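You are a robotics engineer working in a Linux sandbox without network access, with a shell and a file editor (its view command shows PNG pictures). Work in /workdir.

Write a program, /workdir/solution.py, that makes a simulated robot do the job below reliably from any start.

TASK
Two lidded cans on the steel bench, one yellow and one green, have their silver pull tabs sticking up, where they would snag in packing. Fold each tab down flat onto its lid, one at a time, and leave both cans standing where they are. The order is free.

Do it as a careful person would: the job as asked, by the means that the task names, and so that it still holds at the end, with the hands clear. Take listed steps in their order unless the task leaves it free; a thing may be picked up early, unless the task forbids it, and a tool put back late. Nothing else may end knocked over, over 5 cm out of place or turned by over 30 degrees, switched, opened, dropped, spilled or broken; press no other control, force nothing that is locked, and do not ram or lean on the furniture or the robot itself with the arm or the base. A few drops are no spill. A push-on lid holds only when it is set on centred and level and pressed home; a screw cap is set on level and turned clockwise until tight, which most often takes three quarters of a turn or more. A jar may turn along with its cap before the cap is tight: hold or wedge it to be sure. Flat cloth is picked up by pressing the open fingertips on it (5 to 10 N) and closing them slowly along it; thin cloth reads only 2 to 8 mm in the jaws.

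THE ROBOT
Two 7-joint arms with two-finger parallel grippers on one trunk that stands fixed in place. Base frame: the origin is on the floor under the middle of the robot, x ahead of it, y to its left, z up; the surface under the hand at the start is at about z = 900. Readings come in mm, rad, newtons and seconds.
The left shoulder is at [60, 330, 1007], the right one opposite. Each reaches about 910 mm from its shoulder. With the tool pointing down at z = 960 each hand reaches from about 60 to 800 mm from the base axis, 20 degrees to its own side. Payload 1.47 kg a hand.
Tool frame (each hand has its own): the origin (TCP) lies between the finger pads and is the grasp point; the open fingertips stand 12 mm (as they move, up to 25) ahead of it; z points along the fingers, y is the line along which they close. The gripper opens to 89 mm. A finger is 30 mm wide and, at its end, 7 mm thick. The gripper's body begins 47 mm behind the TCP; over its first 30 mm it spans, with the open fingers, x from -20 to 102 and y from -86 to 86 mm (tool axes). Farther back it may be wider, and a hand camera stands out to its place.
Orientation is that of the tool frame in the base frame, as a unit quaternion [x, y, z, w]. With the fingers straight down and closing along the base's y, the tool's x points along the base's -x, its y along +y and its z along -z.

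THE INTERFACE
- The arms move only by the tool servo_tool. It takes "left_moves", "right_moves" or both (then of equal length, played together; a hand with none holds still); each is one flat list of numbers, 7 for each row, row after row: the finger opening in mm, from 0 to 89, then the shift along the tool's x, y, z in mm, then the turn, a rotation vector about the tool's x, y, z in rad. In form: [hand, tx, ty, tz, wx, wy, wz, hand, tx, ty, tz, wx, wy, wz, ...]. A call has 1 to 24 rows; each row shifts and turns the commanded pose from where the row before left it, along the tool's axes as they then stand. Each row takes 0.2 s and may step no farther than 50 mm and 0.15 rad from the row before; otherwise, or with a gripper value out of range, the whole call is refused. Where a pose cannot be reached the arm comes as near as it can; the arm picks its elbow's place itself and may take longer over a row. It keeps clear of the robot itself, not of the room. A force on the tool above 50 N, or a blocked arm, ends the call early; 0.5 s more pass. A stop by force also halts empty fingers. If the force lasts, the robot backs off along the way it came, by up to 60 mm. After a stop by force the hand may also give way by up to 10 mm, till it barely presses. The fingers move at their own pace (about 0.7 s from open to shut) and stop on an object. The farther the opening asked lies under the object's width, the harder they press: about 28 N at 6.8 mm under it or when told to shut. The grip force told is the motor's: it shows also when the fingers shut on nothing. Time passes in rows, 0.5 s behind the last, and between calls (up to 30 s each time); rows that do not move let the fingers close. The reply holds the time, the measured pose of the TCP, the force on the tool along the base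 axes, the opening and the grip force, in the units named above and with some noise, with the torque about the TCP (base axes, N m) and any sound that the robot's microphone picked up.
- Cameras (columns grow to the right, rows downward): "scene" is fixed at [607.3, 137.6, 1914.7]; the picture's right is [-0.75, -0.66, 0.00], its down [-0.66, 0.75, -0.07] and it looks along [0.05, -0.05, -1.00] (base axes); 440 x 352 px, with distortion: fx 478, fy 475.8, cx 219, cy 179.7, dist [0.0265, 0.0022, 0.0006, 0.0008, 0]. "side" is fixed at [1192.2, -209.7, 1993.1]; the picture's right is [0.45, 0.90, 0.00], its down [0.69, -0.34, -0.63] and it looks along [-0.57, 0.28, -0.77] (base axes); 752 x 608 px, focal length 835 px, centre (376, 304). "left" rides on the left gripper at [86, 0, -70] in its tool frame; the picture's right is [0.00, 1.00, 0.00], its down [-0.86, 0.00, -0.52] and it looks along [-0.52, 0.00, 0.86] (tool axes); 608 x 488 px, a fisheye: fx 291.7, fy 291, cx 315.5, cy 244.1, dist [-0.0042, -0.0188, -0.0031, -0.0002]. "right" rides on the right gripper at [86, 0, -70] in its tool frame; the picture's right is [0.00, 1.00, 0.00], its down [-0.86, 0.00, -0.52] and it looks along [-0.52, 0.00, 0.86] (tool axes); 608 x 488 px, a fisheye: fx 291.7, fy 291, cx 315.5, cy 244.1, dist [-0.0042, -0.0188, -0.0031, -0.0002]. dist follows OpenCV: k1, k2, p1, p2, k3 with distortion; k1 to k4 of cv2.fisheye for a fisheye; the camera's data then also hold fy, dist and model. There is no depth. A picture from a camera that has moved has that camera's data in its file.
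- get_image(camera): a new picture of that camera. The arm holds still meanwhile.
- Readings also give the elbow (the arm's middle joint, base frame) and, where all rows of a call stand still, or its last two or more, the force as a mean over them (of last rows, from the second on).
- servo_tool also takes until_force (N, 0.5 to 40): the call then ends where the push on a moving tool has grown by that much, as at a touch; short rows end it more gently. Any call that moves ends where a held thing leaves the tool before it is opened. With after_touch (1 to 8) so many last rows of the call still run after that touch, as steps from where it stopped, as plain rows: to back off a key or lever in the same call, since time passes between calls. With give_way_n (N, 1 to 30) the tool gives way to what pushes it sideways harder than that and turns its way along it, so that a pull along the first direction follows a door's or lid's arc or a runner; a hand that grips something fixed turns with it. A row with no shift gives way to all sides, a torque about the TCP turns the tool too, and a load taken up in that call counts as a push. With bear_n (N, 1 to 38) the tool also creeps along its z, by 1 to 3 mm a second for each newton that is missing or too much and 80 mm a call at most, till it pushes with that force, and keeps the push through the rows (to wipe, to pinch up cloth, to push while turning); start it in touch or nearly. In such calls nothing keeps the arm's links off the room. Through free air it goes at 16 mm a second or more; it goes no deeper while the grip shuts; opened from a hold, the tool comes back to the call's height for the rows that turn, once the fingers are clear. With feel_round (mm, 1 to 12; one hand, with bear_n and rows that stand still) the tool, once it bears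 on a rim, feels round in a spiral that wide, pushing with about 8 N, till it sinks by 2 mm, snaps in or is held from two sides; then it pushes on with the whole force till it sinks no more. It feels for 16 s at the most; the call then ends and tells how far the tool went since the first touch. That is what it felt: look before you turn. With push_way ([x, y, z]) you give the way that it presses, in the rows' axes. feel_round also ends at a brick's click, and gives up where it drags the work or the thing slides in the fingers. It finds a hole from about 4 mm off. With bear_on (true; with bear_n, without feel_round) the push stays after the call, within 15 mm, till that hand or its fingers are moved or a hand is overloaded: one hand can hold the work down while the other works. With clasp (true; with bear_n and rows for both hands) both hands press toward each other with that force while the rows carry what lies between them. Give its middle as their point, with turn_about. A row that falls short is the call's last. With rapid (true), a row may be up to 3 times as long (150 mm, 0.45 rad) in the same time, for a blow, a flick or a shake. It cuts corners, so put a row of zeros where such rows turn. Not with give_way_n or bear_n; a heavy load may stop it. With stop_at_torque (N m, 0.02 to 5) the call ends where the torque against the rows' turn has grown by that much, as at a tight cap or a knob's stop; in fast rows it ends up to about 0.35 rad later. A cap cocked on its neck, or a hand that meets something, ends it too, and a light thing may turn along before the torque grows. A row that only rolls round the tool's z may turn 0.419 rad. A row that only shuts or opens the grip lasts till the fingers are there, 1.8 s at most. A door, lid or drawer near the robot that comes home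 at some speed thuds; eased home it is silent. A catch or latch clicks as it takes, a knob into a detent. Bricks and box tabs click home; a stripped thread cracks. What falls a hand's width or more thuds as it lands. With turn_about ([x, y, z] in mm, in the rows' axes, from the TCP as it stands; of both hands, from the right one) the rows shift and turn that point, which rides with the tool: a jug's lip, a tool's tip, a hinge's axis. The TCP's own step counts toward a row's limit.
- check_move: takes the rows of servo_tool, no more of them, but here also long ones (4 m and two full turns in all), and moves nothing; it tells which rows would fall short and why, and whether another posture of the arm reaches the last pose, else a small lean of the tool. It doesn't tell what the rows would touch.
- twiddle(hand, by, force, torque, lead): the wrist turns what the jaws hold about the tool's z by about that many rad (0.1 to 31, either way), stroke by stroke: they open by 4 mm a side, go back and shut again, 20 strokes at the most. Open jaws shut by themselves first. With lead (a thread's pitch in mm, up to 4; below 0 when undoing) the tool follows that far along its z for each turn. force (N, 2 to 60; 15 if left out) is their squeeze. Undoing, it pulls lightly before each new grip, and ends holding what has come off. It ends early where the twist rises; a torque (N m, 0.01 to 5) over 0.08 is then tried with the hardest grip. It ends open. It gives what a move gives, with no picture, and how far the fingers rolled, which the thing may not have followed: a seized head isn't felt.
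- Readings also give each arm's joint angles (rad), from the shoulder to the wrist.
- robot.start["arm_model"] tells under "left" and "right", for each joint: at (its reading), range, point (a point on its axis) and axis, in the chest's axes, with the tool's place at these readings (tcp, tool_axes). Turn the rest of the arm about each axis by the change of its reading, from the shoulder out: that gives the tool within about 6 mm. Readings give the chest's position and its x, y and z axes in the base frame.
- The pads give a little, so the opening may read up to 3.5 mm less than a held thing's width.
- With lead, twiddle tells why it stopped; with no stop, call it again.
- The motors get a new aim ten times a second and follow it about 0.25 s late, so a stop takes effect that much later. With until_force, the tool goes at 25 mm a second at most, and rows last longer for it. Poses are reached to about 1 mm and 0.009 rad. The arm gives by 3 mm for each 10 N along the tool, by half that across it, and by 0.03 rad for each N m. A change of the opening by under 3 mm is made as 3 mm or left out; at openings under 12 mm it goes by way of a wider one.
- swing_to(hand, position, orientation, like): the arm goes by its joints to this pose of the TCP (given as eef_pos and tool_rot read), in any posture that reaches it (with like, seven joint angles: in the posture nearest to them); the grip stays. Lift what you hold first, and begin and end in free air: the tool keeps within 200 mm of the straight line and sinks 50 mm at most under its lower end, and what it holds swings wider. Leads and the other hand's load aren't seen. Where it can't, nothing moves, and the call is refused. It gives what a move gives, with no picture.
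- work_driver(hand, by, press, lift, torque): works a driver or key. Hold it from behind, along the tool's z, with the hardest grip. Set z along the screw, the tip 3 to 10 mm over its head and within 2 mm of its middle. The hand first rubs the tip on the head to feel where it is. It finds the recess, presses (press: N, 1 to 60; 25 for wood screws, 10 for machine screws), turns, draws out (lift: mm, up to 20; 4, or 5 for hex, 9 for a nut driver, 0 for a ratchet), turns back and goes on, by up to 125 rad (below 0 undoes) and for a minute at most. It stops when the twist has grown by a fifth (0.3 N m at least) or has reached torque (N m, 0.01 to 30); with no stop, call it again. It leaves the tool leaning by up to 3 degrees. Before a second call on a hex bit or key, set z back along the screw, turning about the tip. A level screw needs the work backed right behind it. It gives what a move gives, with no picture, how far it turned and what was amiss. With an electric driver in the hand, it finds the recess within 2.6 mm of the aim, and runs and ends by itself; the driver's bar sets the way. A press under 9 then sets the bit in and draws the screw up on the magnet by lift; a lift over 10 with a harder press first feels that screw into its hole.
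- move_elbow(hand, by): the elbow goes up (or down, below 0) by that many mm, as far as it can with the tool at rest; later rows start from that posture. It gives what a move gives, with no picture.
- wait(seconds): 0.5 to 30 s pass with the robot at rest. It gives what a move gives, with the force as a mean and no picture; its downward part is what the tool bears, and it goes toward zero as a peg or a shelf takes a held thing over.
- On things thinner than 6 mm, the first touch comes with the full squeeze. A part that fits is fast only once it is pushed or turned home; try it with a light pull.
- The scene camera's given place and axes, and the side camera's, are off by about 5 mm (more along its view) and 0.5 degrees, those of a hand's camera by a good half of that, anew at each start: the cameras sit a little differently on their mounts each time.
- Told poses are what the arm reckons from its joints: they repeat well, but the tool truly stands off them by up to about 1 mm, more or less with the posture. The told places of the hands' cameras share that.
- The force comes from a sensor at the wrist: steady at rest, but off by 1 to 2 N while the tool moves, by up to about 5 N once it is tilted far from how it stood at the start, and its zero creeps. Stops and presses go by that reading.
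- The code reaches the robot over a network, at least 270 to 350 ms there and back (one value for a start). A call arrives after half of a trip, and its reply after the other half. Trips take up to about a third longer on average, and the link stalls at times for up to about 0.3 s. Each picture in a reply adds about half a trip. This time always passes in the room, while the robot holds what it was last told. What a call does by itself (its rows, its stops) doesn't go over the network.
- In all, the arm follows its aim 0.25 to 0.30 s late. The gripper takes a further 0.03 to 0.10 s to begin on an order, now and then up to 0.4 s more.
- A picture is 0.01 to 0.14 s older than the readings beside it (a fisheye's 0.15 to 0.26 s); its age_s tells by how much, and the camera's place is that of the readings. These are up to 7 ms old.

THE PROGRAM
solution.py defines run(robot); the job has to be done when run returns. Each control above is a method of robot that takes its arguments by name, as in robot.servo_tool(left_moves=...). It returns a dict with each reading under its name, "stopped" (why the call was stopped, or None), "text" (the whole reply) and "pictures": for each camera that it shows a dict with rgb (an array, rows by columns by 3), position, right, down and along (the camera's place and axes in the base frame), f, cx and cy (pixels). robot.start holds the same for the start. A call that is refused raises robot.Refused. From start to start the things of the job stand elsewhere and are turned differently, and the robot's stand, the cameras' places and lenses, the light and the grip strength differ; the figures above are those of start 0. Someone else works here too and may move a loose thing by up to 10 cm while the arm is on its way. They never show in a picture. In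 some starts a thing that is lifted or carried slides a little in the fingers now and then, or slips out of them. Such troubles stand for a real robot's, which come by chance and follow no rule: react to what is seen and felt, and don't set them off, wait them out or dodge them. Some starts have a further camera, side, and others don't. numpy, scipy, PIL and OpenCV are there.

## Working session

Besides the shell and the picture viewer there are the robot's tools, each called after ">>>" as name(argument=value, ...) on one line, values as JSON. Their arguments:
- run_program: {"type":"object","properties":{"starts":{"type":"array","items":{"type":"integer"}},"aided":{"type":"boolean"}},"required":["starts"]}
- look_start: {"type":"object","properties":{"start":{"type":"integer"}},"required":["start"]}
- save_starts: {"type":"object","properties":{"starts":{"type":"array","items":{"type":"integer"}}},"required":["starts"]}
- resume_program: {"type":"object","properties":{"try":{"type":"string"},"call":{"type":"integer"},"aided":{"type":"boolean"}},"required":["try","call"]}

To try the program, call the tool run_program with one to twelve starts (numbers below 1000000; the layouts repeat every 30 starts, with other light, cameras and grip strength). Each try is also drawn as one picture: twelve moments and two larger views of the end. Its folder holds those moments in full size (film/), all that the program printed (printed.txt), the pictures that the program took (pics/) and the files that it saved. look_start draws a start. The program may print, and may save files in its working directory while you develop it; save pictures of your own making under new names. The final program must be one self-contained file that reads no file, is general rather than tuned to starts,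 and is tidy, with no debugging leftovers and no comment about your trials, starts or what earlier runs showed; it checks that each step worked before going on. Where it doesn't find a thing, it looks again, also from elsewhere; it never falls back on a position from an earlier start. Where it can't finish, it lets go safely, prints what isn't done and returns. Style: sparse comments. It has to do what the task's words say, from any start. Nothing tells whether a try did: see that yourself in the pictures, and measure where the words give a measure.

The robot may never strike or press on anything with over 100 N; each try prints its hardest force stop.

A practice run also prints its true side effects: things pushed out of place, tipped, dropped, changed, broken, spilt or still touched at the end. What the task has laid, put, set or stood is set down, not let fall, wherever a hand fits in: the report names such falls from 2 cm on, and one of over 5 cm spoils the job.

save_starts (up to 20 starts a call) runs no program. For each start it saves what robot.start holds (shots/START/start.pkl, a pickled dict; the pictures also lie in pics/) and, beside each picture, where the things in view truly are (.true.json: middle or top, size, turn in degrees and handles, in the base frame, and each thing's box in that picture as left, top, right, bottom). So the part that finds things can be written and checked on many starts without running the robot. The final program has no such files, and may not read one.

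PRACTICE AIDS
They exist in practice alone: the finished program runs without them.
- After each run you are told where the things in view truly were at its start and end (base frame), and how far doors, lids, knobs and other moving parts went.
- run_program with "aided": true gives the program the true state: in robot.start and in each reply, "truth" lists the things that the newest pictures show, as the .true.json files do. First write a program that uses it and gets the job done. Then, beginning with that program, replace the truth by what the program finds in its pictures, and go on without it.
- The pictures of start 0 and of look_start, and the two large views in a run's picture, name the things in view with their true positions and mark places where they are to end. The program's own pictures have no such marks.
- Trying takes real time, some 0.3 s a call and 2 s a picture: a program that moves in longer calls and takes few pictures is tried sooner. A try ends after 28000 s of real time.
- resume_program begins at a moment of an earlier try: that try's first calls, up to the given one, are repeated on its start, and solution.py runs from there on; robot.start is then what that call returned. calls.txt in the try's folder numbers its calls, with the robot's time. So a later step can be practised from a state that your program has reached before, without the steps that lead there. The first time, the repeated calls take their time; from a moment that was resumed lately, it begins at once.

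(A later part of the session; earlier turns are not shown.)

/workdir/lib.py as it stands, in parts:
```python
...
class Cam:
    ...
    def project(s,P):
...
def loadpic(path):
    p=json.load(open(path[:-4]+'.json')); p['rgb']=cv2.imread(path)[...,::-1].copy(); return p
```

```bash
cd /workdir && grep -E "^(right|left) t|^pic|stop" runs/004_start21/printed.txt | sed -E 's/, \(\[588.*//' | cut -c1-260; ls runs/004_start21/pics | grep png | tr '\n' ' '
```

```text
right t 2.6 want [ 468. -124. 1203.] at [467.0, -123.4, 1203.8] q [0.0, 1.0, 0.0, -0.001] F [-0.1, -0.6, -0.3] T [0.09, -0.01, 0.0] w 0.0 stop None [] [40.0, 40.0]
pic right [([466.0, -132.0, 1061.0], 40.0)
right t 5.3 want [ 468. -124. 1133.] at [469.3, -124.9, 1132.7] q [0.0, 1.0, -0.001, 0.002] F [0.0, -0.9, -0.1] T [0.13, 0.0, 0.0] w 0.0 stop None [] [40.0, 40.0, 0.0]
pic right [([466.0, -132.0, 1061.0], 40.0)
right t 7.6 want [ 508. -124. 1113.] at [507.6, -123.5, 1112.6] q [0.0, 1.0, 0.001, -0.002] F [-0.4, -0.2, -0.2] T [0.03, -0.06, 0.0] w 0.0 stop None [] [40.0, 40.0, 0.0]
pic right [([466.0, -132.0, 1061.0], 40.0)
right t 9.4 want [ 538. -124. 1103.] at [538.1, -124.0, 1102.7] q [0.0, 1.0, -0.002, 0.001] F [-0.2, -0.5, -0.2] T [0.07, -0.04, 0.0] w 0.0 stop None [] [40.0, 40.0, 0.0]
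pic right [([466.0, -132.0, 1061.0], 40.0)
right t 11.9 want [ 468. -124. 1103.] at [468.4, -124.4, 1103.4] q [0.0, 1.0, 0.002, -0.001] F [0.2, 0.0, -0.1] T [-0.01, 0.03, 0.0] w 0.0 stop None [] [40.0, 40.0, 0.0]
pic right [([466.0, -132.0, 1061.0], 40.0)
left t 16.8 want [ 468.   66. 1163.] at [459.2, 69.1, 1163.9] q [0.626, 0.745, -0.162, 0.161] F [-0.2, 0.7, -0.5] T [-0.13, -0.03, 0.01] w 88.8 stop None [] [40.0, 40.0, 0.0]
pic left [([466.0, -132.0, 1061.0], 40.0)
right t 18.4 want [ 465.6 -131.6 1103. ] at [465.3, -131.3, 1102.4] q [-0.001, 1.0, -0.001, 0.003] F [-0.1, -0.3, 0.3] T [0.04, 0.0, -0.01] w 0.0 stop None [] [40.0, 40.0, 0.0]
right t 20.7 want [ 465.6 -131.6 1063. ] at [465.0, -131.4, 1090.6] q [0.0, 1.0, -0.001, 0.003] F [0.1, -0.4, 0.0] T [0.06, 0.02, -0.01] w 0.0 stop stopped in row 7 (right hand): the force on the tool changed by as much as was asked; the commanded pose now lie
stopped in row 7 (right hand): the force on the tool changed by as much as was asked; the commanded pose now lies on the row's line, as far along as the tool got
pic right [([465.0, -132.0, 1060.0], 33.8)
pic left [([465.0, -132.0, 1060.0], 33.8)
right t 23.3 want None at [465.2, -131.5, 1089.5] q [0.0, 1.0, -0.001, 0.003] F [-0.1, 0.0, 0.2] T [0.0, -0.01, -0.01] w 0.0 stop None [] [33.8, 40.0, 0.0]
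pic left [([465.0, -132.0, 1060.0], 33.8)
right t 25.4 want None at [465.4, -131.2, 1088.5] q [0.0, 1.0, -0.001, 0.003] F [0.0, 0.2, 1.7] T [-0.01, -0.03, -0.01] w 0.0 stop None [] [33.8, 40.0, 0.0]
pic left [([465.0, -132.0, 1060.0], 33.7)
right t 27.6 want None at [465.2, -131.1, 1086.8] q [0.0, 1.0, -0.001, 0.002] F [-0.5, 0.3, 1.5] T [-0.05, -0.01, -0.01] w 0.0 stop None [] [29.1, 40.0, 0.0]
pic left [([465.0, -133.0, 1059.0], 29.1)
right t 29.7 want None at [465.2, -131.1, 1085.4] q [0.0, 1.0, -0.001, 0.002] F [-0.2, -0.2, 2.2] T [0.01, 0.01, 0.0] w 0.0 stop None [] [25.2, 40.0, 0.0]
pic left [([465.0, -133.0, 1058.0], 25.1)
right t 31.9 want None at [465.2, -131.3, 1083.2] q [0.0, 1.0, -0.001, 0.003] F [-0.2, -0.2, 0.3] T [0.03, -0.03, 0.0] w 0.0 stop None [] [0.2, 40.0, 0.0]
pic left [([465.0, -134.0, 1054.0], 0.2)
right t 34.1 want None at [465.1, -131.3, 1082.4] q [0.0, 1.0, -0.001, 0.003] F [-0.3, 0.1, 0.3] T [-0.01, -0.04, 0.0] w 0.0 stop None [] [0.2, 40.0, 0.0]
pic left [([465.0, -134.0, 1054.0], 0.2)
right t 36.2 want None at [465.3, -131.2, 1080.5] q [0.0, 1.0, -0.001, 0.003] F [-0.1, -0.4, -0.4] T [0.05, -0.01, 0.0] w 0.0 stop None [] [0.2, 40.0, 0.0]
pic left [([465.0, -134.0, 1054.0], 0.2)
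right t 38.4 want None at [465.5, -131.3, 1079.2] q [0.0, 1.0, -0.001, 0.003] F [0.1, 0.0, -0.2] T [0.0, 0.02, 0.0] w 0.0 stop None [] [0.2, 40.0, 0.0]
pic left [([465.0, -134.0, 1054.0], 0.2)
right t 40.6 want None at [465.6, -131.3, 1079.0] q [0.0, 1.0, 0.0, 0.003] F [0.0, -0.3, 3.0] T [0.0, 0.06, 0.0] w 0.0 stop None [] [0.0, 40.0, 0.0]
pic left [([465.0, -134.0, 1054.0], -0.0)
right t 42.8 want None at [465.6, -131.2, 1079.0] q [0.0, 1.0, 0.0, 0.003] F [-0.9, -0.8, 4.6] T [0.02, 0.07, 0.0] w 0.0 stop None [] [-0.0, 40.0, 0.0]
pic left [([465.0, -134.0, 1054.0], -0.0)
right t 44.9 want None at [465.7, -131.2, 1079.0] q [0.0, 1.0, 0.0, 0.003] F [-1.7, -1.3, 7.7] T [0.0, 0.11, 0.01] w 0.0 stop None [] [-0.0, 40.0, 0.0]
pic left [([465.0, -134.0, 1054.0], -0.0)
right t 47.0 want None at [465.6, -131.3, 1079.0] q [0.0, 1.0, 0.002, 0.005] F [-0.4, -0.1, 8.7] T [0.07, 0.06, -0.01] w 0.0 stop None [] [-0.0, 40.0, 0.0]
pic left [([465.0, -134.0, 1054.0], -0.0)
right t 49.2 want None at [466.0, -131.2, 1078.9] q [0.0, 1.0, 0.003, 0.002] F [-2.7, -1.8, 12.2] T [-0.02, 0.05, 0.01] w 0.0 stop None [] [-0.0, 40.0, 0.0]
pic left [([465.0, -134.0, 1054.0], -0.0)
right t 51.3 want None at [465.9, -131.3, 1078.9] q [-0.001, 1.0, 0.003, 0.003] F [-2.4, -1.3, 13.3] T [0.04, 0.08, -0.01] w 0.0 stop None [] [-0.0, 40.0, 0.0]
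pic left [([465.0, -134.0, 1054.0], -0.0)
right t 53.5 want None at [465.9, -131.3, 1078.9] q [-0.001, 1.0, 0.004, 0.003] F [-2.4, -1.0, 14.7] T [0.03, 0.03, 0.0] w 0.0 stop None [] [-0.0, 40.0, 0.0]
pic left [([465.0, -134.0, 1054.0], -0.0)
right t 55.7 want None at [465.9, -131.3, 1078.8] q [-0.001, 1.0, 0.004, 0.004] F [-3.0, -1.5, 17.8] T [0.01, 0.1, 0.01] w 0.0 stop None [] [-0.0, 40.0, 0.0]
pic left [([465.0, -134.0, 1054.0], -0.0)
pic right [([465.0, -134.0, 1054.0], -0.0)
right t 57.8 want [ 465.6 -131.6 1103. ] at [465.0, -131.6, 1090.0] q [0.003, 1.0, -0.002, -0.005] F [0.4, -0.9, -0.4] T [0.14, 0.04, -0.01] w 0.0 stop None [] [-0.0, 40.0, 0.0]
pic right [([465.0, -134.0, 1054.0], -0.0)
pic left [([465.0, -134.0, 1054.0], -0.0)
right t 60.1 want [ 508. -124. 1113.] at [508.4, -123.7, 1113.9] q [-0.001, 1.0, -0.001, 0.001] F [-0.4, -0.1, -0.2] T [0.02, -0.06, -0.01] w 0.0 stop None [] [-0.0, 40.0, 0.0]
pic right [([465.0, -134.0, 1054.0], -0.0)
000_left.png 000_right.png 000_scene.png 000_side.png 002_right.png 005_right.png 007_right.png 009_right.png 012_right.png 014_left.png 018_right.png 019_left.png 022_left.png 024_left.png 026_left.png 029_left.png 031_left.png 033_left.png 036_left.png 038_left.png 040_left.png 043_left.png 045_left.png 047_left.png 050_left.png 052_left.png 054_left.png 057_left.png 058_right.png 060_right.png 061_left.png 063_right.png 
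```

View /workdir/runs/004_start21/film.png

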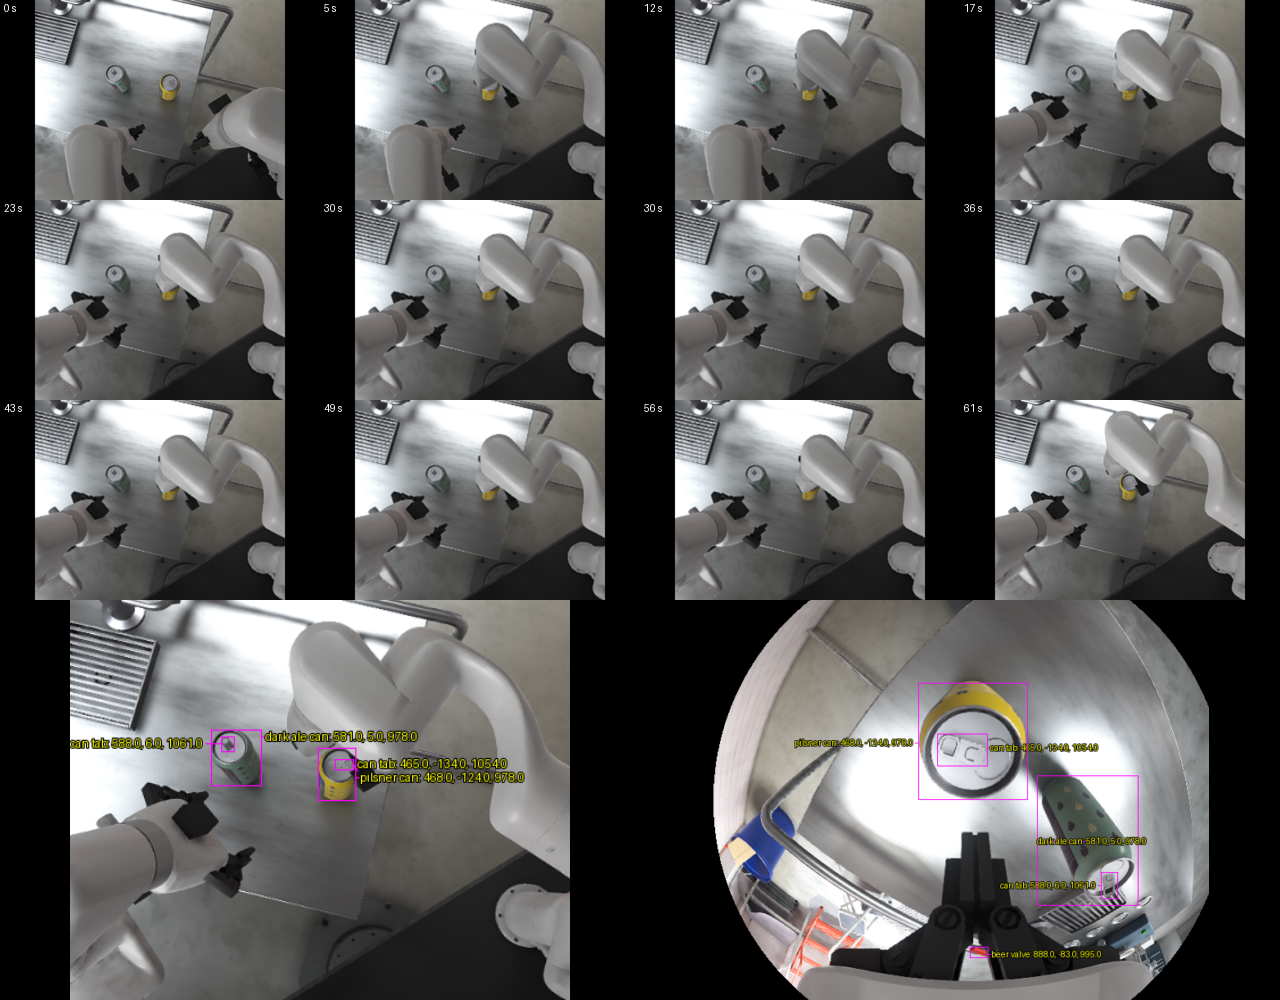

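```bash
cd /workdir && python3 -c "
import cv2,numpy as np
ims=[cv2.imread(f'runs/004_start21/pics/{n}.png') for n in ['002_right','005_right','007_right','009_right','012_right','014_left']]
cv2.imwrite('v/a.png',np.vstack([np.hstack(ims[:3]),np.hstack(ims[3:])]))
from lib import *
out=[]
for n in ['005_right','007_right','009_right','063_right','014_left','057_left']:
    c=Cam(loadpic(f'runs/004_start21/pics/{n}.png'))
    u=c.project([468,-124,1055]).round().astype(int)
    w=70 if 'right' in n else 45
    out.append(cv2.resize(c.rgb[u[1]-w:u[1]+w,u[0]-w:u[0]+w,::-1],(500,500),interpolation=cv2.INTER_CUBIC))
cv2.imwrite('v/b.png',np.vstack([np.hstack(out[:3]),np.hstack(out[3:])]))
"
```

```text
(no output)
```

View /workdir/v/a.png

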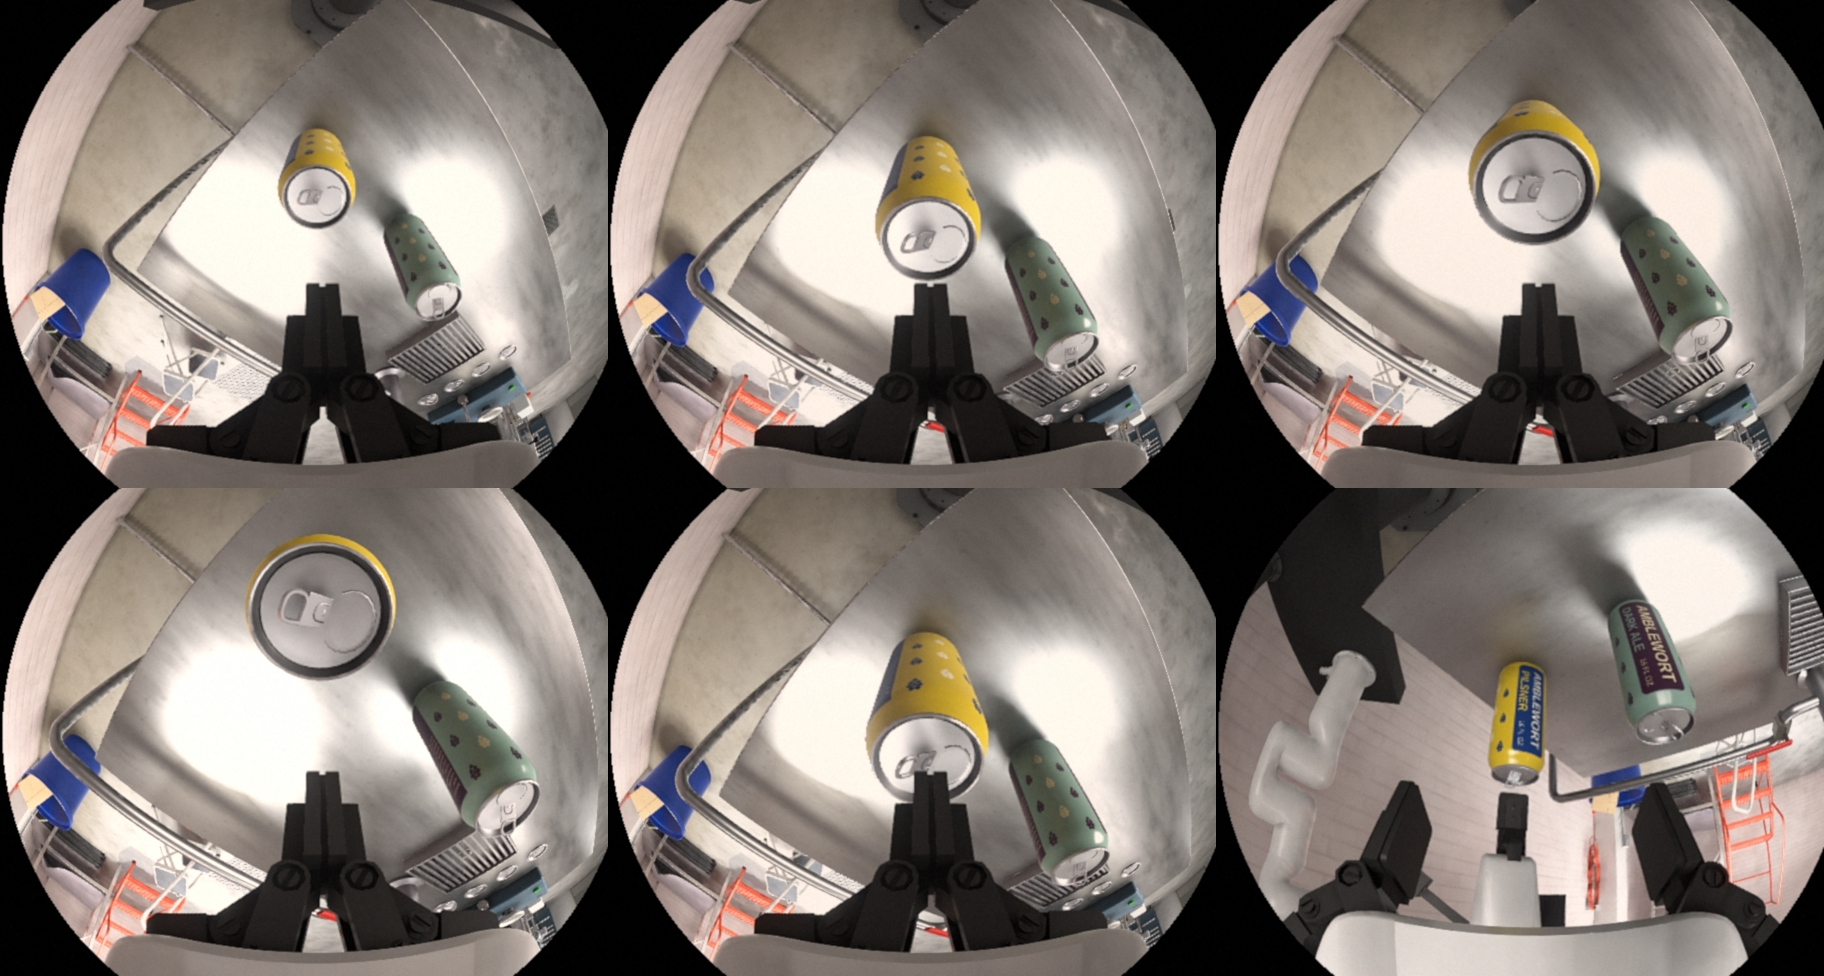

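View /workdir/v/b.png

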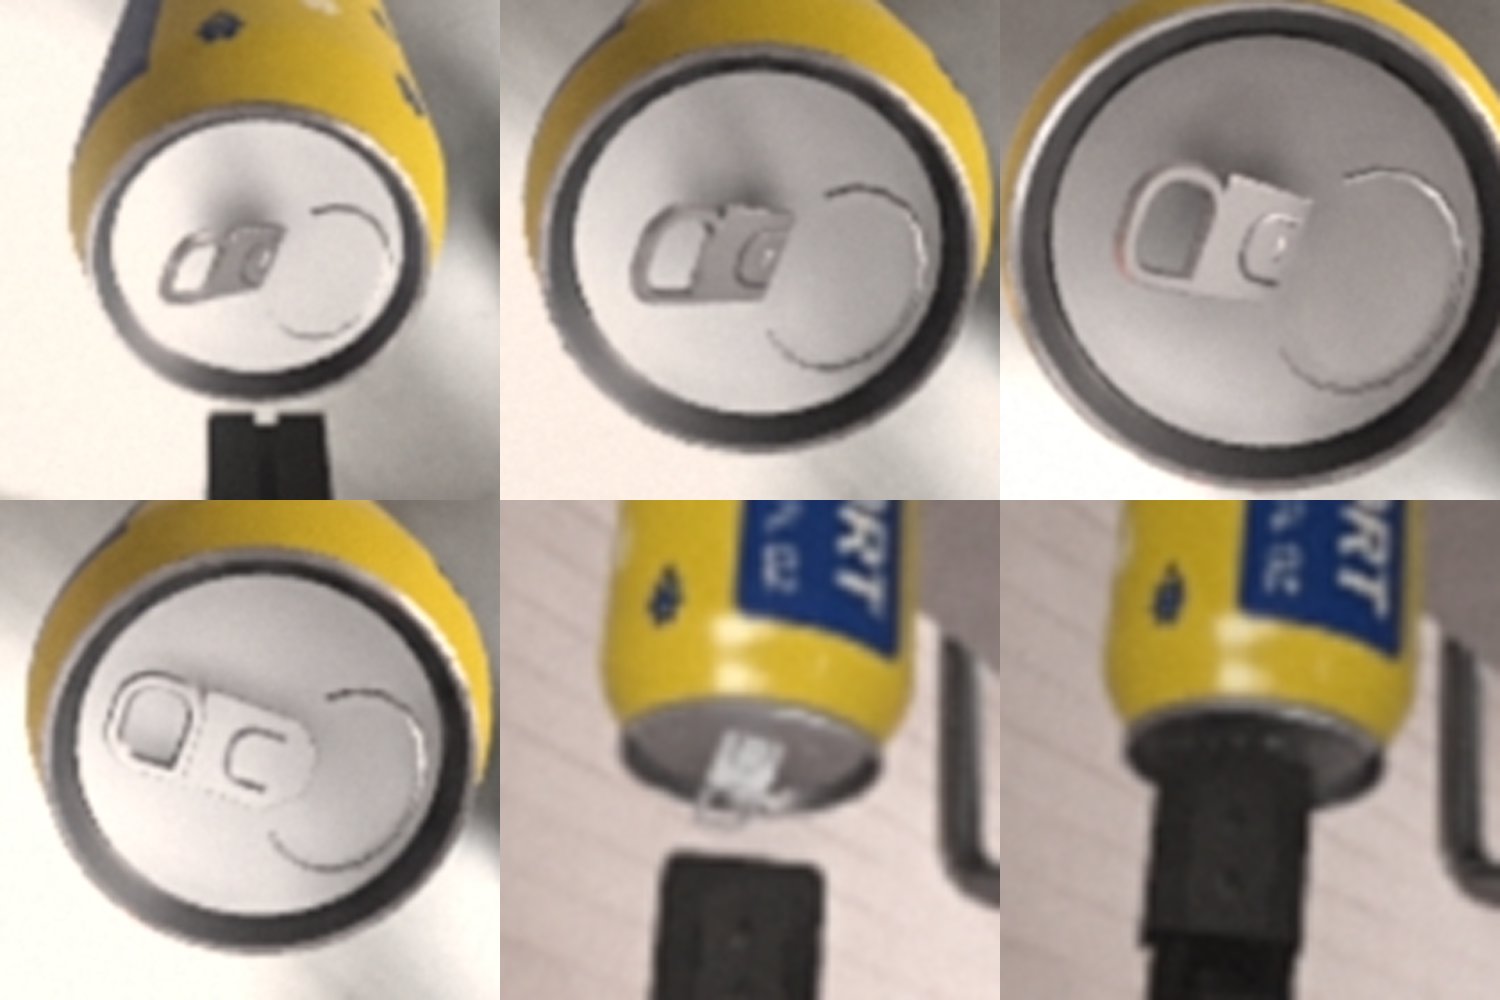

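```bash
cd /workdir && cat > motion_explore.py <<'E'
import numpy as np, json
from scipy.spatial.transform import Rotation as Rot
UP=np.array([0,0,1.])
SHOULDER={'left':np.array([60.,330,1007]),'right':np.array([60.,-330,1007])}
EDGE=np.array([-15.,0,25])
def attitude(heading,lean):
    return Rot.from_euler('z',heading)*Rot.from_euler('y',-lean)*Rot.from_euler('x',np.pi)
def tr(l):
    return l.get('truth',[])
class Arm:
    def __init__(s,robot,name):
        s.robot,s.name,s.reading=robot,name,robot.start
    def read(s,k): return np.array(s.reading[f'{s.name}_{k}'],float)
    def pose(s): return s.read('eef_pos'),Rot.from_quat(s.read('tool_rot'))
    def tip(s):
        p,R=s.pose(); return p+R.apply(EDGE)
    def rows(s,tip,rot,step):
        p,R=s.pose(); shift=tip-rot.apply(EDGE)-p; turn=(R.inv()*rot).as_rotvec()
        n=int(np.ceil(max(1,np.linalg.norm(shift)/step,np.linalg.norm(turn)/0.14)))
        return [[0,*(R*Rot.from_rotvec(turn*i/n)).inv().apply(shift/n),*(turn/n)] for i in range(n)]
    def play(s,rows,**kw):
        for i in range(0,len(rows),24):
            s.reading=s.robot.servo_tool(**{s.name+'_moves':np.ravel(rows[i:i+24]).tolist()},**kw)
            if s.reading['stopped']: break
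    def move(s,tip,rot,step=35,settle=1,**kw):
        s.play(s.rows(np.array(tip,float),rot,step)+[[0]*7]*settle,**kw)
        print(s.name,s.reading['time_s'],'err',np.round(s.tip()-tip,1),round(np.degrees((s.pose()[1].inv()*rot).magnitude()),1),'F',s.read('ft_force'),'j',s.read('joint angles'),(s.reading['stopped'] or '')[:60])
    def pic(s,tag):
        l=s.robot.get_image(camera=s.name)
        LOG.append(dict(tag=tag,hand=s.name,truth=tr(l),pos=s.read('eef_pos').tolist(),rot=s.read('tool_rot').tolist()))
        return l
    def rest(s):
        return np.array([400,SHOULDER[s.name][1],1230.])
    def ready(s):
        side=np.sign(s.read('joint angles')[6])*(1 if s.name=='left' else -1)
        s.move((s.tip()+s.rest())/2,attitude(side*np.pi/2,0),settle=0)
        s.park()
    def park(s):
        s.move(s.rest(),attitude(0,np.radians(30)),settle=0)
LOG=[]
E
cat motion_explore.py > solution.py; cat >> solution.py <<'E'
def run(robot):
    arms={h:Arm(robot,h) for h in SHOULDER}
    for a in arms.values(): a.ready()
    tabs=sorted([t for t in tr(robot.start) if 'pivot' in t and t['name']=='can tab'],key=lambda t:t['pivot'][1])
    lean=np.radians(30)
    for t in tabs:
        c=np.array(t['pivot'])
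        a=min(arms.values(),key=lambda a:abs(np.linalg.norm((c-SHOULDER[a.name])[:2])-560))
        for k in range(3):
            u=(c-SHOULDER[a.name])*[1,1,0]; D=np.linalg.norm(u); u/=D
            R=attitude(np.arctan2(u[1],u[0]),lean)
            print('can',c,a.name,D)
            if k==0: a.move(c-130*u+90*UP,R,settle=0); a.pic('far')
            a.move(c-130*u+35*UP,R); a.pic('B0')
            a.move(c-60*u+35*UP,R); l=a.pic('A0')
            t=min([t for t in tr(l) if t['name']=='can tab'],key=lambda q:np.linalg.norm(np.array(q['pivot'])-c))
            moved=np.linalg.norm(t['pivot']-c)>3
            c=np.array(t['pivot'])
            if not moved: break
            print('MOVED',c)
        d=np.cross(UP,t['axis']); d/=np.linalg.norm(d)
        print('tab rel',np.degrees(np.arctan2(np.cross(u,d)[2],u@d)).round())
        a.move(c+7*d+24*UP,R)
        a.move(c+13*d-7*UP,R,step=1.5,settle=0,until_force=7)
        print('tip',np.round(a.tip()-c,1),[(q['pivot'],q['now']) for q in tr(a.reading) if q['name']=='can tab'])
        a.move(a.tip()+30*UP,R,step=10,settle=0)
        a.move(c-60*u+35*UP,R); l=a.pic('A1')
        a.move(c-130*u+35*UP,R); a.pic('B1')
        print([(q['pivot'],q['now']) for q in tr(l) if q['name']=='can tab'])
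        a.move(c-130*u+90*UP,R,settle=0)
        a.park()
    json.dump(LOG,open('log.json','w'))
E
```

```text
(no output)
```

>>> run_program(starts=[0,16,5], aided=true)

```text
start 0: the program ran to its end; ended at 62 s after 34 calls; force stops 0; side effects: none; picture: runs/005_start0/film.png
truly, at the start (base frame, mm): can tab middle [737.0, 17.0, 1061.0], turned to 40.0 degrees (shut 0.0, open 85.0); can tab middle [763.0, 213.0, 1061.0], turned to 40.0 degrees (shut 0.0, open 85.0); pilsner can middle [735.0, 10.0, 978.0], turned -14.0 degrees
truly, at the end (base frame, mm): can tab middle [738.0, 20.0, 1054.0], turned to -0.0 degrees (shut 0.0, open 85.0); can tab middle [765.0, 216.0, 1054.0], turned to -0.0 degrees (shut 0.0, open 85.0)
truly, parts that move: can tab turns from 0 (shut) to 85 (open) degrees: 40 at the start, -0 to 40 on the way, -0 at the end; can tab turns from 0 (shut) to 85 (open) degrees: 40 at the start, -0 to 40 on the way, -0 at the end; filler lever turns from 0 (shut) to 45 (open) degrees: 0 at the start, 0 to 0 on the way, 0 at the end; beer valve turns from 0 (shut) to 90 (open) degrees: 0 at the start, 0 to 0 on the way, 0 at the end; seamer lift lever turns from 0 (shut) to 70 (open) degrees: -0 at the start, -0 to -0 on the way, -0 at the end; green seam button slides from 0 (shut) to 5 (open) mm: -0 at the start, -0 to -0 on the way, -0 at the end; can tab turns from 0 (shut) to 85 (open) degrees: -0 at the start, -0 to -0 on the way, -0 at the end
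.3] j [ 0.874  0.115 -0.466  1.529  0.073  0.995 -0.047] 
left 19.7 err [ 0.9 -0.2 -1.6] 0.5 F [0.2 0.1 0.2] j [ 0.874  0.093 -0.452  1.723  0.054  0.806 -0.031] 
left 21.7 err [0.1 0.5 0.3] 0.4 F [-0.1  0.1  0.2] j [ 0.813  0.38  -0.483  1.358  0.244  0.93  -0.136] 
tab rel 101.0
left 23.6 err [-0.5 -0.4  0. ] 0.4 F [0.  0.3 0. ] j [ 0.675  0.649 -0.435  0.981  0.328  1.04  -0.14 ] 
left 29.4 err [ 0.6 -1.6  7.8] 0.7 F [0.4 0.2 0.8] j [ 0.688  0.618 -0.426  1.103  0.33   0.937 -0.168] stopped in row 22 (left hand): the force on the tool changed
tip [ 3.8 11.   0.8] [([735.0, 10.0, 1053.0], -0.0), ([759.0, 207.0, 1053.0], 40.0)]
left 31.0 err [ 0.2  0.3 -0.4] 0.6 F [0.  0.1 0. ] j [ 0.651  0.665 -0.421  0.929  0.319  1.077 -0.143] 
left 32.5 err [-0.3 -0.2  0.1] 0.7 F [ 0.1 -0.4  0.1] j [ 0.791  0.372 -0.452  1.37   0.236  0.916 -0.136] 
left 34.4 err [ 0.6 -0.7  0.2] 0.3 F [0.2 0.1 0.5] j [ 0.894  0.096 -0.473  1.71   0.059  0.819 -0.035] 
[([735.0, 10.0, 1053.0], -0.0), ([759.0, 207.0, 1053.0], 40.0)]
left 36.2 err [-0.3  0.6 -0.5] 0.5 F [0.3 0.2 0. ] j [ 0.873  0.115 -0.466  1.531  0.073  0.993 -0.04 ] 
left 39.4 err [-0.2  0.2 -0.8] 0.3 F [ 0.4 -0.2  0.4] j [ 0.668 -0.794 -0.3    1.984 -0.414  1.426  0.36 ] 
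can [ 759.  207. 1053.] left 709.7393887899981
left 41.9 err [0.5 0.2 0.2] 0.3 F [0.  0.3 0.2] j [ 0.862 -0.038 -0.674  1.688 -0.035  0.962  0.019] 
left 43.9 err [-0.7 -0.8 -0.2] 0.2 F [0.1 0.1 0.2] j [ 0.848 -0.056 -0.656  1.864 -0.054  0.799  0.035] 
left 46.0 err [ 0.3  0.2 -1. ] 0.2 F [0.  0.3 0.1] j [ 0.806  0.26  -0.731  1.564  0.248  0.867 -0.143] 
tab rel 63.0
left 48.0 err [-0.2 -0.2 -0.5] 0.3 F [ 0.3  0.4 -0.2] j [ 0.606  0.524 -0.648  1.234  0.421  0.969 -0.22 ] 
left 53.1 err [-0.6 -0.   7.8] 0.3 F [-0.9 -0.3  6.5] j [ 0.607  0.524 -0.639  1.302  0.424  0.895 -0.232] 
tip [ 7.2 10.4  0.8] [([735.0, 10.0, 1053.0], -0.0), ([759.0, 208.0, 1053.0], -0.0)]
left 54.6 err [ 0.5  0.  -7.3] 0.5 F [ 0.6 -0.1  0. ] j [ 0.576  0.539 -0.63   1.204  0.417  0.984 -0.225] 
left 56.1 err [-0.2  1.1  1.2] 0.4 F [0.4 0.  0.3] j [ 0.775  0.251 -0.696  1.56   0.236  0.869 -0.136] 
left 58.0 err [-0.  -0.9 -0.5] 0.4 F [0.  0.2 0.1] j [ 0.883 -0.051 -0.691  1.855 -0.049  0.806  0.03 ] 
[([735.0, 10.0, 1053.0], -0.0), ([759.0, 207.0, 1053.0], -0.0)]
left 59.8 err [-0.5  0.9  0.3] 0.2 F [ 0.4  0.2 -0.1] j [ 0.869 -0.045 -0.679  1.696 -0.038  0.956  0.021] 
left 62.3 err [-0.2 -1.7 -1.1] 0.5 F [0.3 0.4 0.6] j [ 0.719 -0.806 -0.311  1.988 -0.45   1.438  0.396]

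start 16: the program ran to its end; ended at 62 s after 34 calls; force stops 0; side effects: none; picture: runs/005_start16/film.png
truly, at the start (base frame, mm): can tab middle [459.0, -192.0, 1061.0], turned to 40.0 degrees (shut 0.0, open 85.0); can tab middle [606.0, -47.0, 1061.0], turned to 40.0 degrees (shut 0.0, open 85.0); dark ale can middle [603.0, -40.0, 978.0], turned 130.0 degrees; pilsner can middle [457.0, -185.0, 978.0], turned -164.0 degrees
truly, at the end (base frame, mm): can tab middle [460.0, -196.0, 1054.0], turned to -0.0 degrees (shut 0.0, open 85.0); can tab middle [607.0, -50.0, 1054.0], turned to -0.0 degrees (shut 0.0, open 85.0); pilsner can middle [457.0, -185.0, 978.0], turned -164.0 degrees
truly, parts that move: can tab turns from 0 (shut) to 85 (open) degrees: 40 at the start, -0 to 40 on the way, -0 at the end; can tab turns from 0 (shut) to 85 (open) degrees: 40 at the start, -0 to 40 on the way, -0 at the end; beer valve turns from 0 (shut) to 90 (open) degrees: 0 at the start, 0 to 0 on the way, 0 at the end
-0.311  0.642  2.058  0.295  0.826 -0.213] 
left 20.7 err [ 0.2 -0.2  0.2] 0.3 F [-0.4  0.3  0.4] j [ 0.131 -0.007  0.78   1.817  0.009  0.806  0.   ] 
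tab rel -21.0
left 22.7 err [ 0.5 -0.2 -0.4] 0.3 F [-0.2  0.   0.8] j [ 0.264  0.297  0.77   1.562 -0.305  0.846  0.182] 
left 27.9 err [-1.   1.   8.1] 0.3 F [-0.6  0.4  1.1] j [ 0.286  0.319  0.75   1.595 -0.335  0.801  0.216] stopped in row 21 (left hand): the force on the tool changed
tip [  2.6 -11.5   1.1] [([457.0, -185.0, 1053.0], -0.0), ([603.0, -40.0, 1053.0], 40.0)]
left 29.4 err [0.7 0.3 0.1] 0.2 F [-0.4  0.1  0.6] j [ 0.29   0.316  0.759  1.513 -0.314  0.883  0.185] 
left 31.1 err [-0.4  0.6 -0.4] 0.2 F [-0.5  0.3  0.5] j [ 0.115 -0.012  0.794  1.826  0.014  0.803 -0.012] 
left 33.0 err [-0.5 -0.9  0.7] 0.5 F [-0.3  0.5  0.2] j [ 0.155 -0.318  0.663  2.059  0.318  0.824 -0.216] 
[([457.0, -185.0, 1053.0], -0.0), ([603.0, -40.0, 1053.0], 40.0)]
left 34.7 err [ 0.9  0.4 -0.5] 0.4 F [-0.3  0.1  0.4] j [ 0.14  -0.3    0.651  1.892  0.271  0.981 -0.183] 
left 38.1 err [ 2.4 -0.7 -0.5] 0.4 F [-0.2 -0.3  0.8] j [-0.194 -0.721  0.093  1.995  0.124  1.346 -0.11 ] 
can [ 603.  -40. 1053.] right 615.5883364717041
right 41.4 err [-0.9 -0.1  0.4] 0.4 F [ 0.1 -0.2 -0.4] j [ 0.436 -0.349  0.047  2.004  0.019  0.967 -0.016] 
right 44.1 err [ 0.7  1.4 -0.2] 0.4 F [ 0.  -0.2  0. ] j [ 0.436 -0.361  0.047  2.176  0.031  0.796 -0.023] 
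right 46.0 err [ 0.3 -0.3 -0.6] 0.3 F [ 0.4  0.  -0.3] j [ 0.428 -0.122  0.058  1.946  0.017  0.796 -0.016] 
tab rel -98.0
right 47.9 err [-0.3 -0.5 -0. ] 0.4 F [ 0.  -0.2 -0.2] j [ 0.422  0.079  0.058  1.751  0.002  0.792 -0.007] 
right 53.1 err [0.2 0.3 8.1] 0.7 F [ 0.  -0.2  0.3] j [ 0.414  0.075  0.056  1.827  0.007  0.705 -0.03 ] stopped in row 21 (right hand): the force on the tool change
tip [  4.6 -11.9   1.1] [([457.0, -185.0, 1053.0], -0.0), ([603.0, -40.0, 1053.0], -0.0)]
right 54.5 err [-0.4  0.3 -0.3] 0.5 F [ 0.2  0.1 -0.4] j [ 0.414  0.079  0.058  1.728  0.003  0.817 -0.026] 
right 56.0 err [ 0.1 -0.4 -0. ] 0.3 F [ 0.1 -0.1 -0.1] j [ 0.415 -0.124  0.068  1.95   0.021  0.792 -0.016] 
right 58.0 err [-0.3  1.  -0.2] 0.5 F [ 0.3 -0.1 -0.3] j [ 0.415 -0.36   0.066  2.171  0.037  0.806 -0.016] 
[([457.0, -185.0, 1053.0], -0.0), ([603.0, -40.0, 1053.0], -0.0)]
right 59.7 err [ 0.4 -0.2 -0.4] 0.4 F [ 0.4  0.1 -0.2] j [ 0.41  -0.347  0.066  2.004  0.03   0.967 -0.024] 
right 62.2 err [-0.5  0.4  0. ] 0.4 F [ 0.2  0.3 -0.2] j [ 0.192 -0.735 -0.094  2.005 -0.112  1.34   0.099]

start 5: the program ran to its end; ended at 66 s after 34 calls; force stops 0; side effects: none; picture: runs/005_start5/film.png
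truly, at the start (base frame, mm): can tab middle [704.0, -60.0, 1061.0], turned to 40.0 degrees (shut 0.0, open 85.0); can tab middle [721.0, 196.0, 1061.0], turned to 40.0 degrees (shut 0.0, open 85.0)
truly, at the end (base frame, mm): can tab middle [707.0, -60.0, 1054.0], turned to -0.0 degrees (shut 0.0, open 85.0); can tab middle [724.0, 198.0, 1054.0], turned to -0.0 degrees (shut 0.0, open 85.0); dark ale can middle [716.0, 190.0, 978.0], turned -112.0 degrees
truly, parts that move: can tab turns from 0 (shut) to 85 (open) degrees: 40 at the start, -0 to 40 on the way, -0 at the end; can tab turns from 0 (shut) to 85 (open) degrees: 40 at the start, -0 to 40 on the way, -0 at the end; beer valve turns from 0 (shut) to 90 (open) degrees: 0 at the start, 0 to 0 on the way, 0 at the end; filler lever turns from 0 (shut) to 45 (open) degrees: 0 at the start, 0 to 0 on the way, 0 at the end; seamer lift lever turns from 0 (shut) to 70 (open) degrees: -0 at the start, -0 to -0 on the way, -0 at the end; green seam button slides from 0 (shut) to 5 (open) mm: -0 at the start, -0 to -0 on the way, -0 at the end
] 0.3 F [0.  0.1 0.4] j [ 0.211 -0.105  0.182  1.93   0.026  0.789 -0.019] 
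right 21.5 err [-0.4 -0.2  0.3] 0.4 F [0.  0.1 0.3] j [ 0.222  0.14   0.192  1.644 -0.031  0.838  0.019] 
tab rel -26.0
right 23.5 err [-0.1 -0.1 -0.7] 0.2 F [ 0.5 -0.1  0.2] j [ 0.257  0.393  0.183  1.34  -0.096  0.894  0.044] 
right 28.7 err [0.  0.9 9.2] 0.9 F [0.9 0.2 1.2] j [ 0.253  0.398  0.182  1.4   -0.098  0.812  0.045] stopped in row 21 (right hand): the force on the tool change
tip [13.   0.2  2.2] [([697.0, -60.0, 1053.0], -0.0), ([716.0, 190.0, 1053.0], 40.0)]
right 30.2 err [-0.8 -0.7 -0.9] 0.3 F [ 0.4  0.4 -0.1] j [ 0.257  0.419  0.183  1.276 -0.091  0.935  0.038] 
right 32.0 err [0.4 0.3 1. ] 0.3 F [0.5 0.4 0.6] j [ 0.22   0.143  0.195  1.641 -0.037  0.841  0.023] 
right 34.2 err [-0.7  0.6 -0.8] 0.3 F [0.4 0.6 0.3] j [ 0.204 -0.103  0.188  1.925  0.035  0.798 -0.023] 
[([697.0, -60.0, 1053.0], -0.0), ([716.0, 190.0, 1053.0], 40.0)]
right 36.0 err [ 0.3 -0.5 -0.1] 0.3 F [ 0.1  0.  -0.2] j [ 0.202 -0.098  0.188  1.763  0.021  0.948 -0.017] 
right 38.6 err [-0.9  0.6 -0.1] 0.3 F [-0.1 -0.2 -0.1] j [ 0.04  -0.726 -0.019  2.002 -0.023  1.342  0.024] 
can [ 716.  190. 1053.] left 670.7726887701973
left 41.7 err [-1.1  0.4  0.7] 0.2 F [-0.5  0.   0.3] j [ 0.506 -0.175 -0.265  1.834 -0.07   0.955  0.045] 
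left 44.5 err [ 0.9 -0.1  0.2] 0.2 F [-0.3  0.   0.2] j [ 0.496 -0.176 -0.264  1.995 -0.075  0.796  0.051] 
left 47.2 err [-0.8  0.6 -0.5] 0.2 F [-0.4 -0.1  0.3] j [ 0.483  0.061 -0.284  1.747  0.03   0.81  -0.021] 
tab rel 60.0
left 50.0 err [ 0.5 -0.8  0.4] 0.2 F [ 0.  -0.5  0.2] j [ 0.429  0.304 -0.278  1.471  0.127  0.855 -0.082] 
left 55.5 err [-0.2 -0.9  8. ] 0.2 F [-0.4 -0.3  1. ] j [ 0.419  0.312 -0.271  1.524  0.138  0.794 -0.099] stopped in row 22 (left hand): the force on the tool changed
tip [8.6 8.8 1. ] [([697.0, -60.0, 1053.0], -0.0), ([716.0, 190.0, 1053.0], -0.0)]
left 57.0 err [-0.2  0.5 -0.8] 0.2 F [ 0.   0.2 -0.2] j [ 0.412  0.312 -0.271  1.442  0.131  0.876 -0.093] 
left 58.5 err [-0.3 -1.7  0.7] 0.4 F [-0.3  0.   0.1] j [ 0.475  0.065 -0.269  1.738  0.021  0.817 -0.003] 
left 60.6 err [0.6 0.5 0.2] 0.1 F [-0.1  0.2  0. ] j [ 0.473 -0.176 -0.244  1.995 -0.066  0.796  0.045] 
[([697.0, -60.0, 1053.0], -0.0), ([716.0, 190.0, 1053.0], -0.0)]
left 62.4 err [ 0.8 -0.1 -0.5] 0.3 F [-0.4 -0.1 -0.1] j [ 0.471 -0.166 -0.236  1.829 -0.058  0.955  0.04 ] 
left 65.4 err [ 0.4 -0.2  0.4] 0.3 F [-0.3  0.4 -0.1] j [ 0.351 -0.74  -0.164  1.995 -0.218  1.363  0.188]
```

View /workdir/runs/005_start0/film.png

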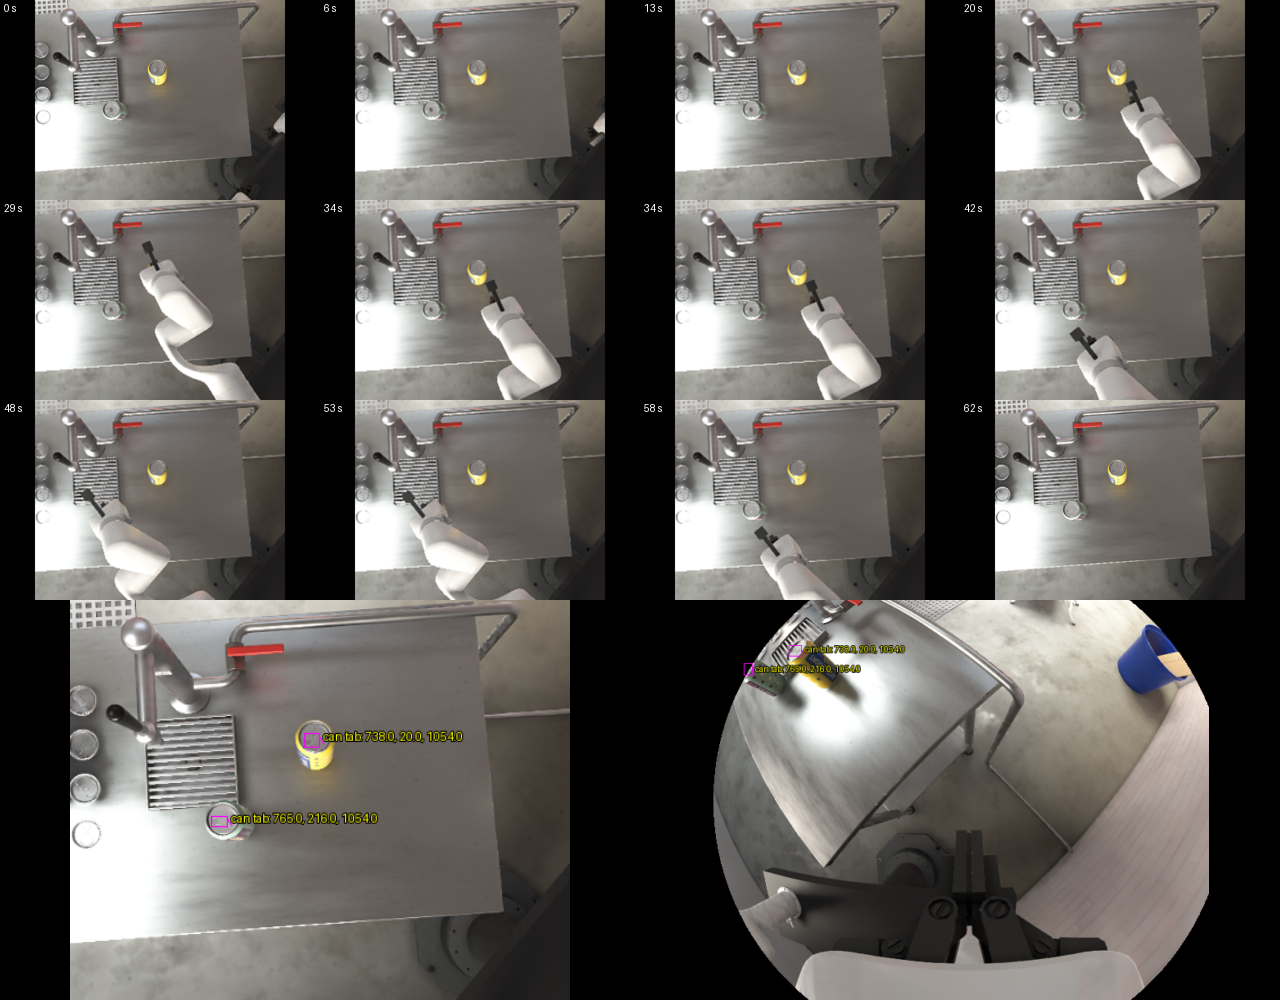

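```bash
cd /workdir && ls runs/005_start0 runs/005_start0/pics runs/005_start0/film | tr '\n' ' '; python3 -c "
import cv2,numpy as np,glob
fs=sorted(glob.glob('runs/005_start0/pics/*.png'))[4:]
ims=[cv2.imread(f) for f in [fs[i] for i in (0,2,3,6,7,9)]]
cv2.imwrite('v/a.png',np.vstack([np.hstack(ims[:3]),np.hstack(ims[3:])]))
"
```

```text
runs/005_start0: calls.txt film film.png log.json pics printed.txt solution.py  runs/005_start0/film: 00_0s.png 01_6s.png 02_13s.png 03_20s.png 04_29s.png 05_34s.png 06_34s.png 07_42s.png 08_48s.png 09_53s.png 10_58s.png 11_62s.png  runs/005_start0/pics: 000_left.json 000_left.png 000_right.json 000_right.png 000_scene.json 000_scene.png 000_side.json 000_side.png 008_left.json 008_left.png 011_left.json 011_left.png 013_left.json 013_left.png 019_left.json 019_left.png 022_left.json 022_left.png 027_left.json 027_left.png 029_left.json 029_left.png 031_left.json 031_left.png 038_left.json 038_left.png 040_left.json 040_left.png 
```

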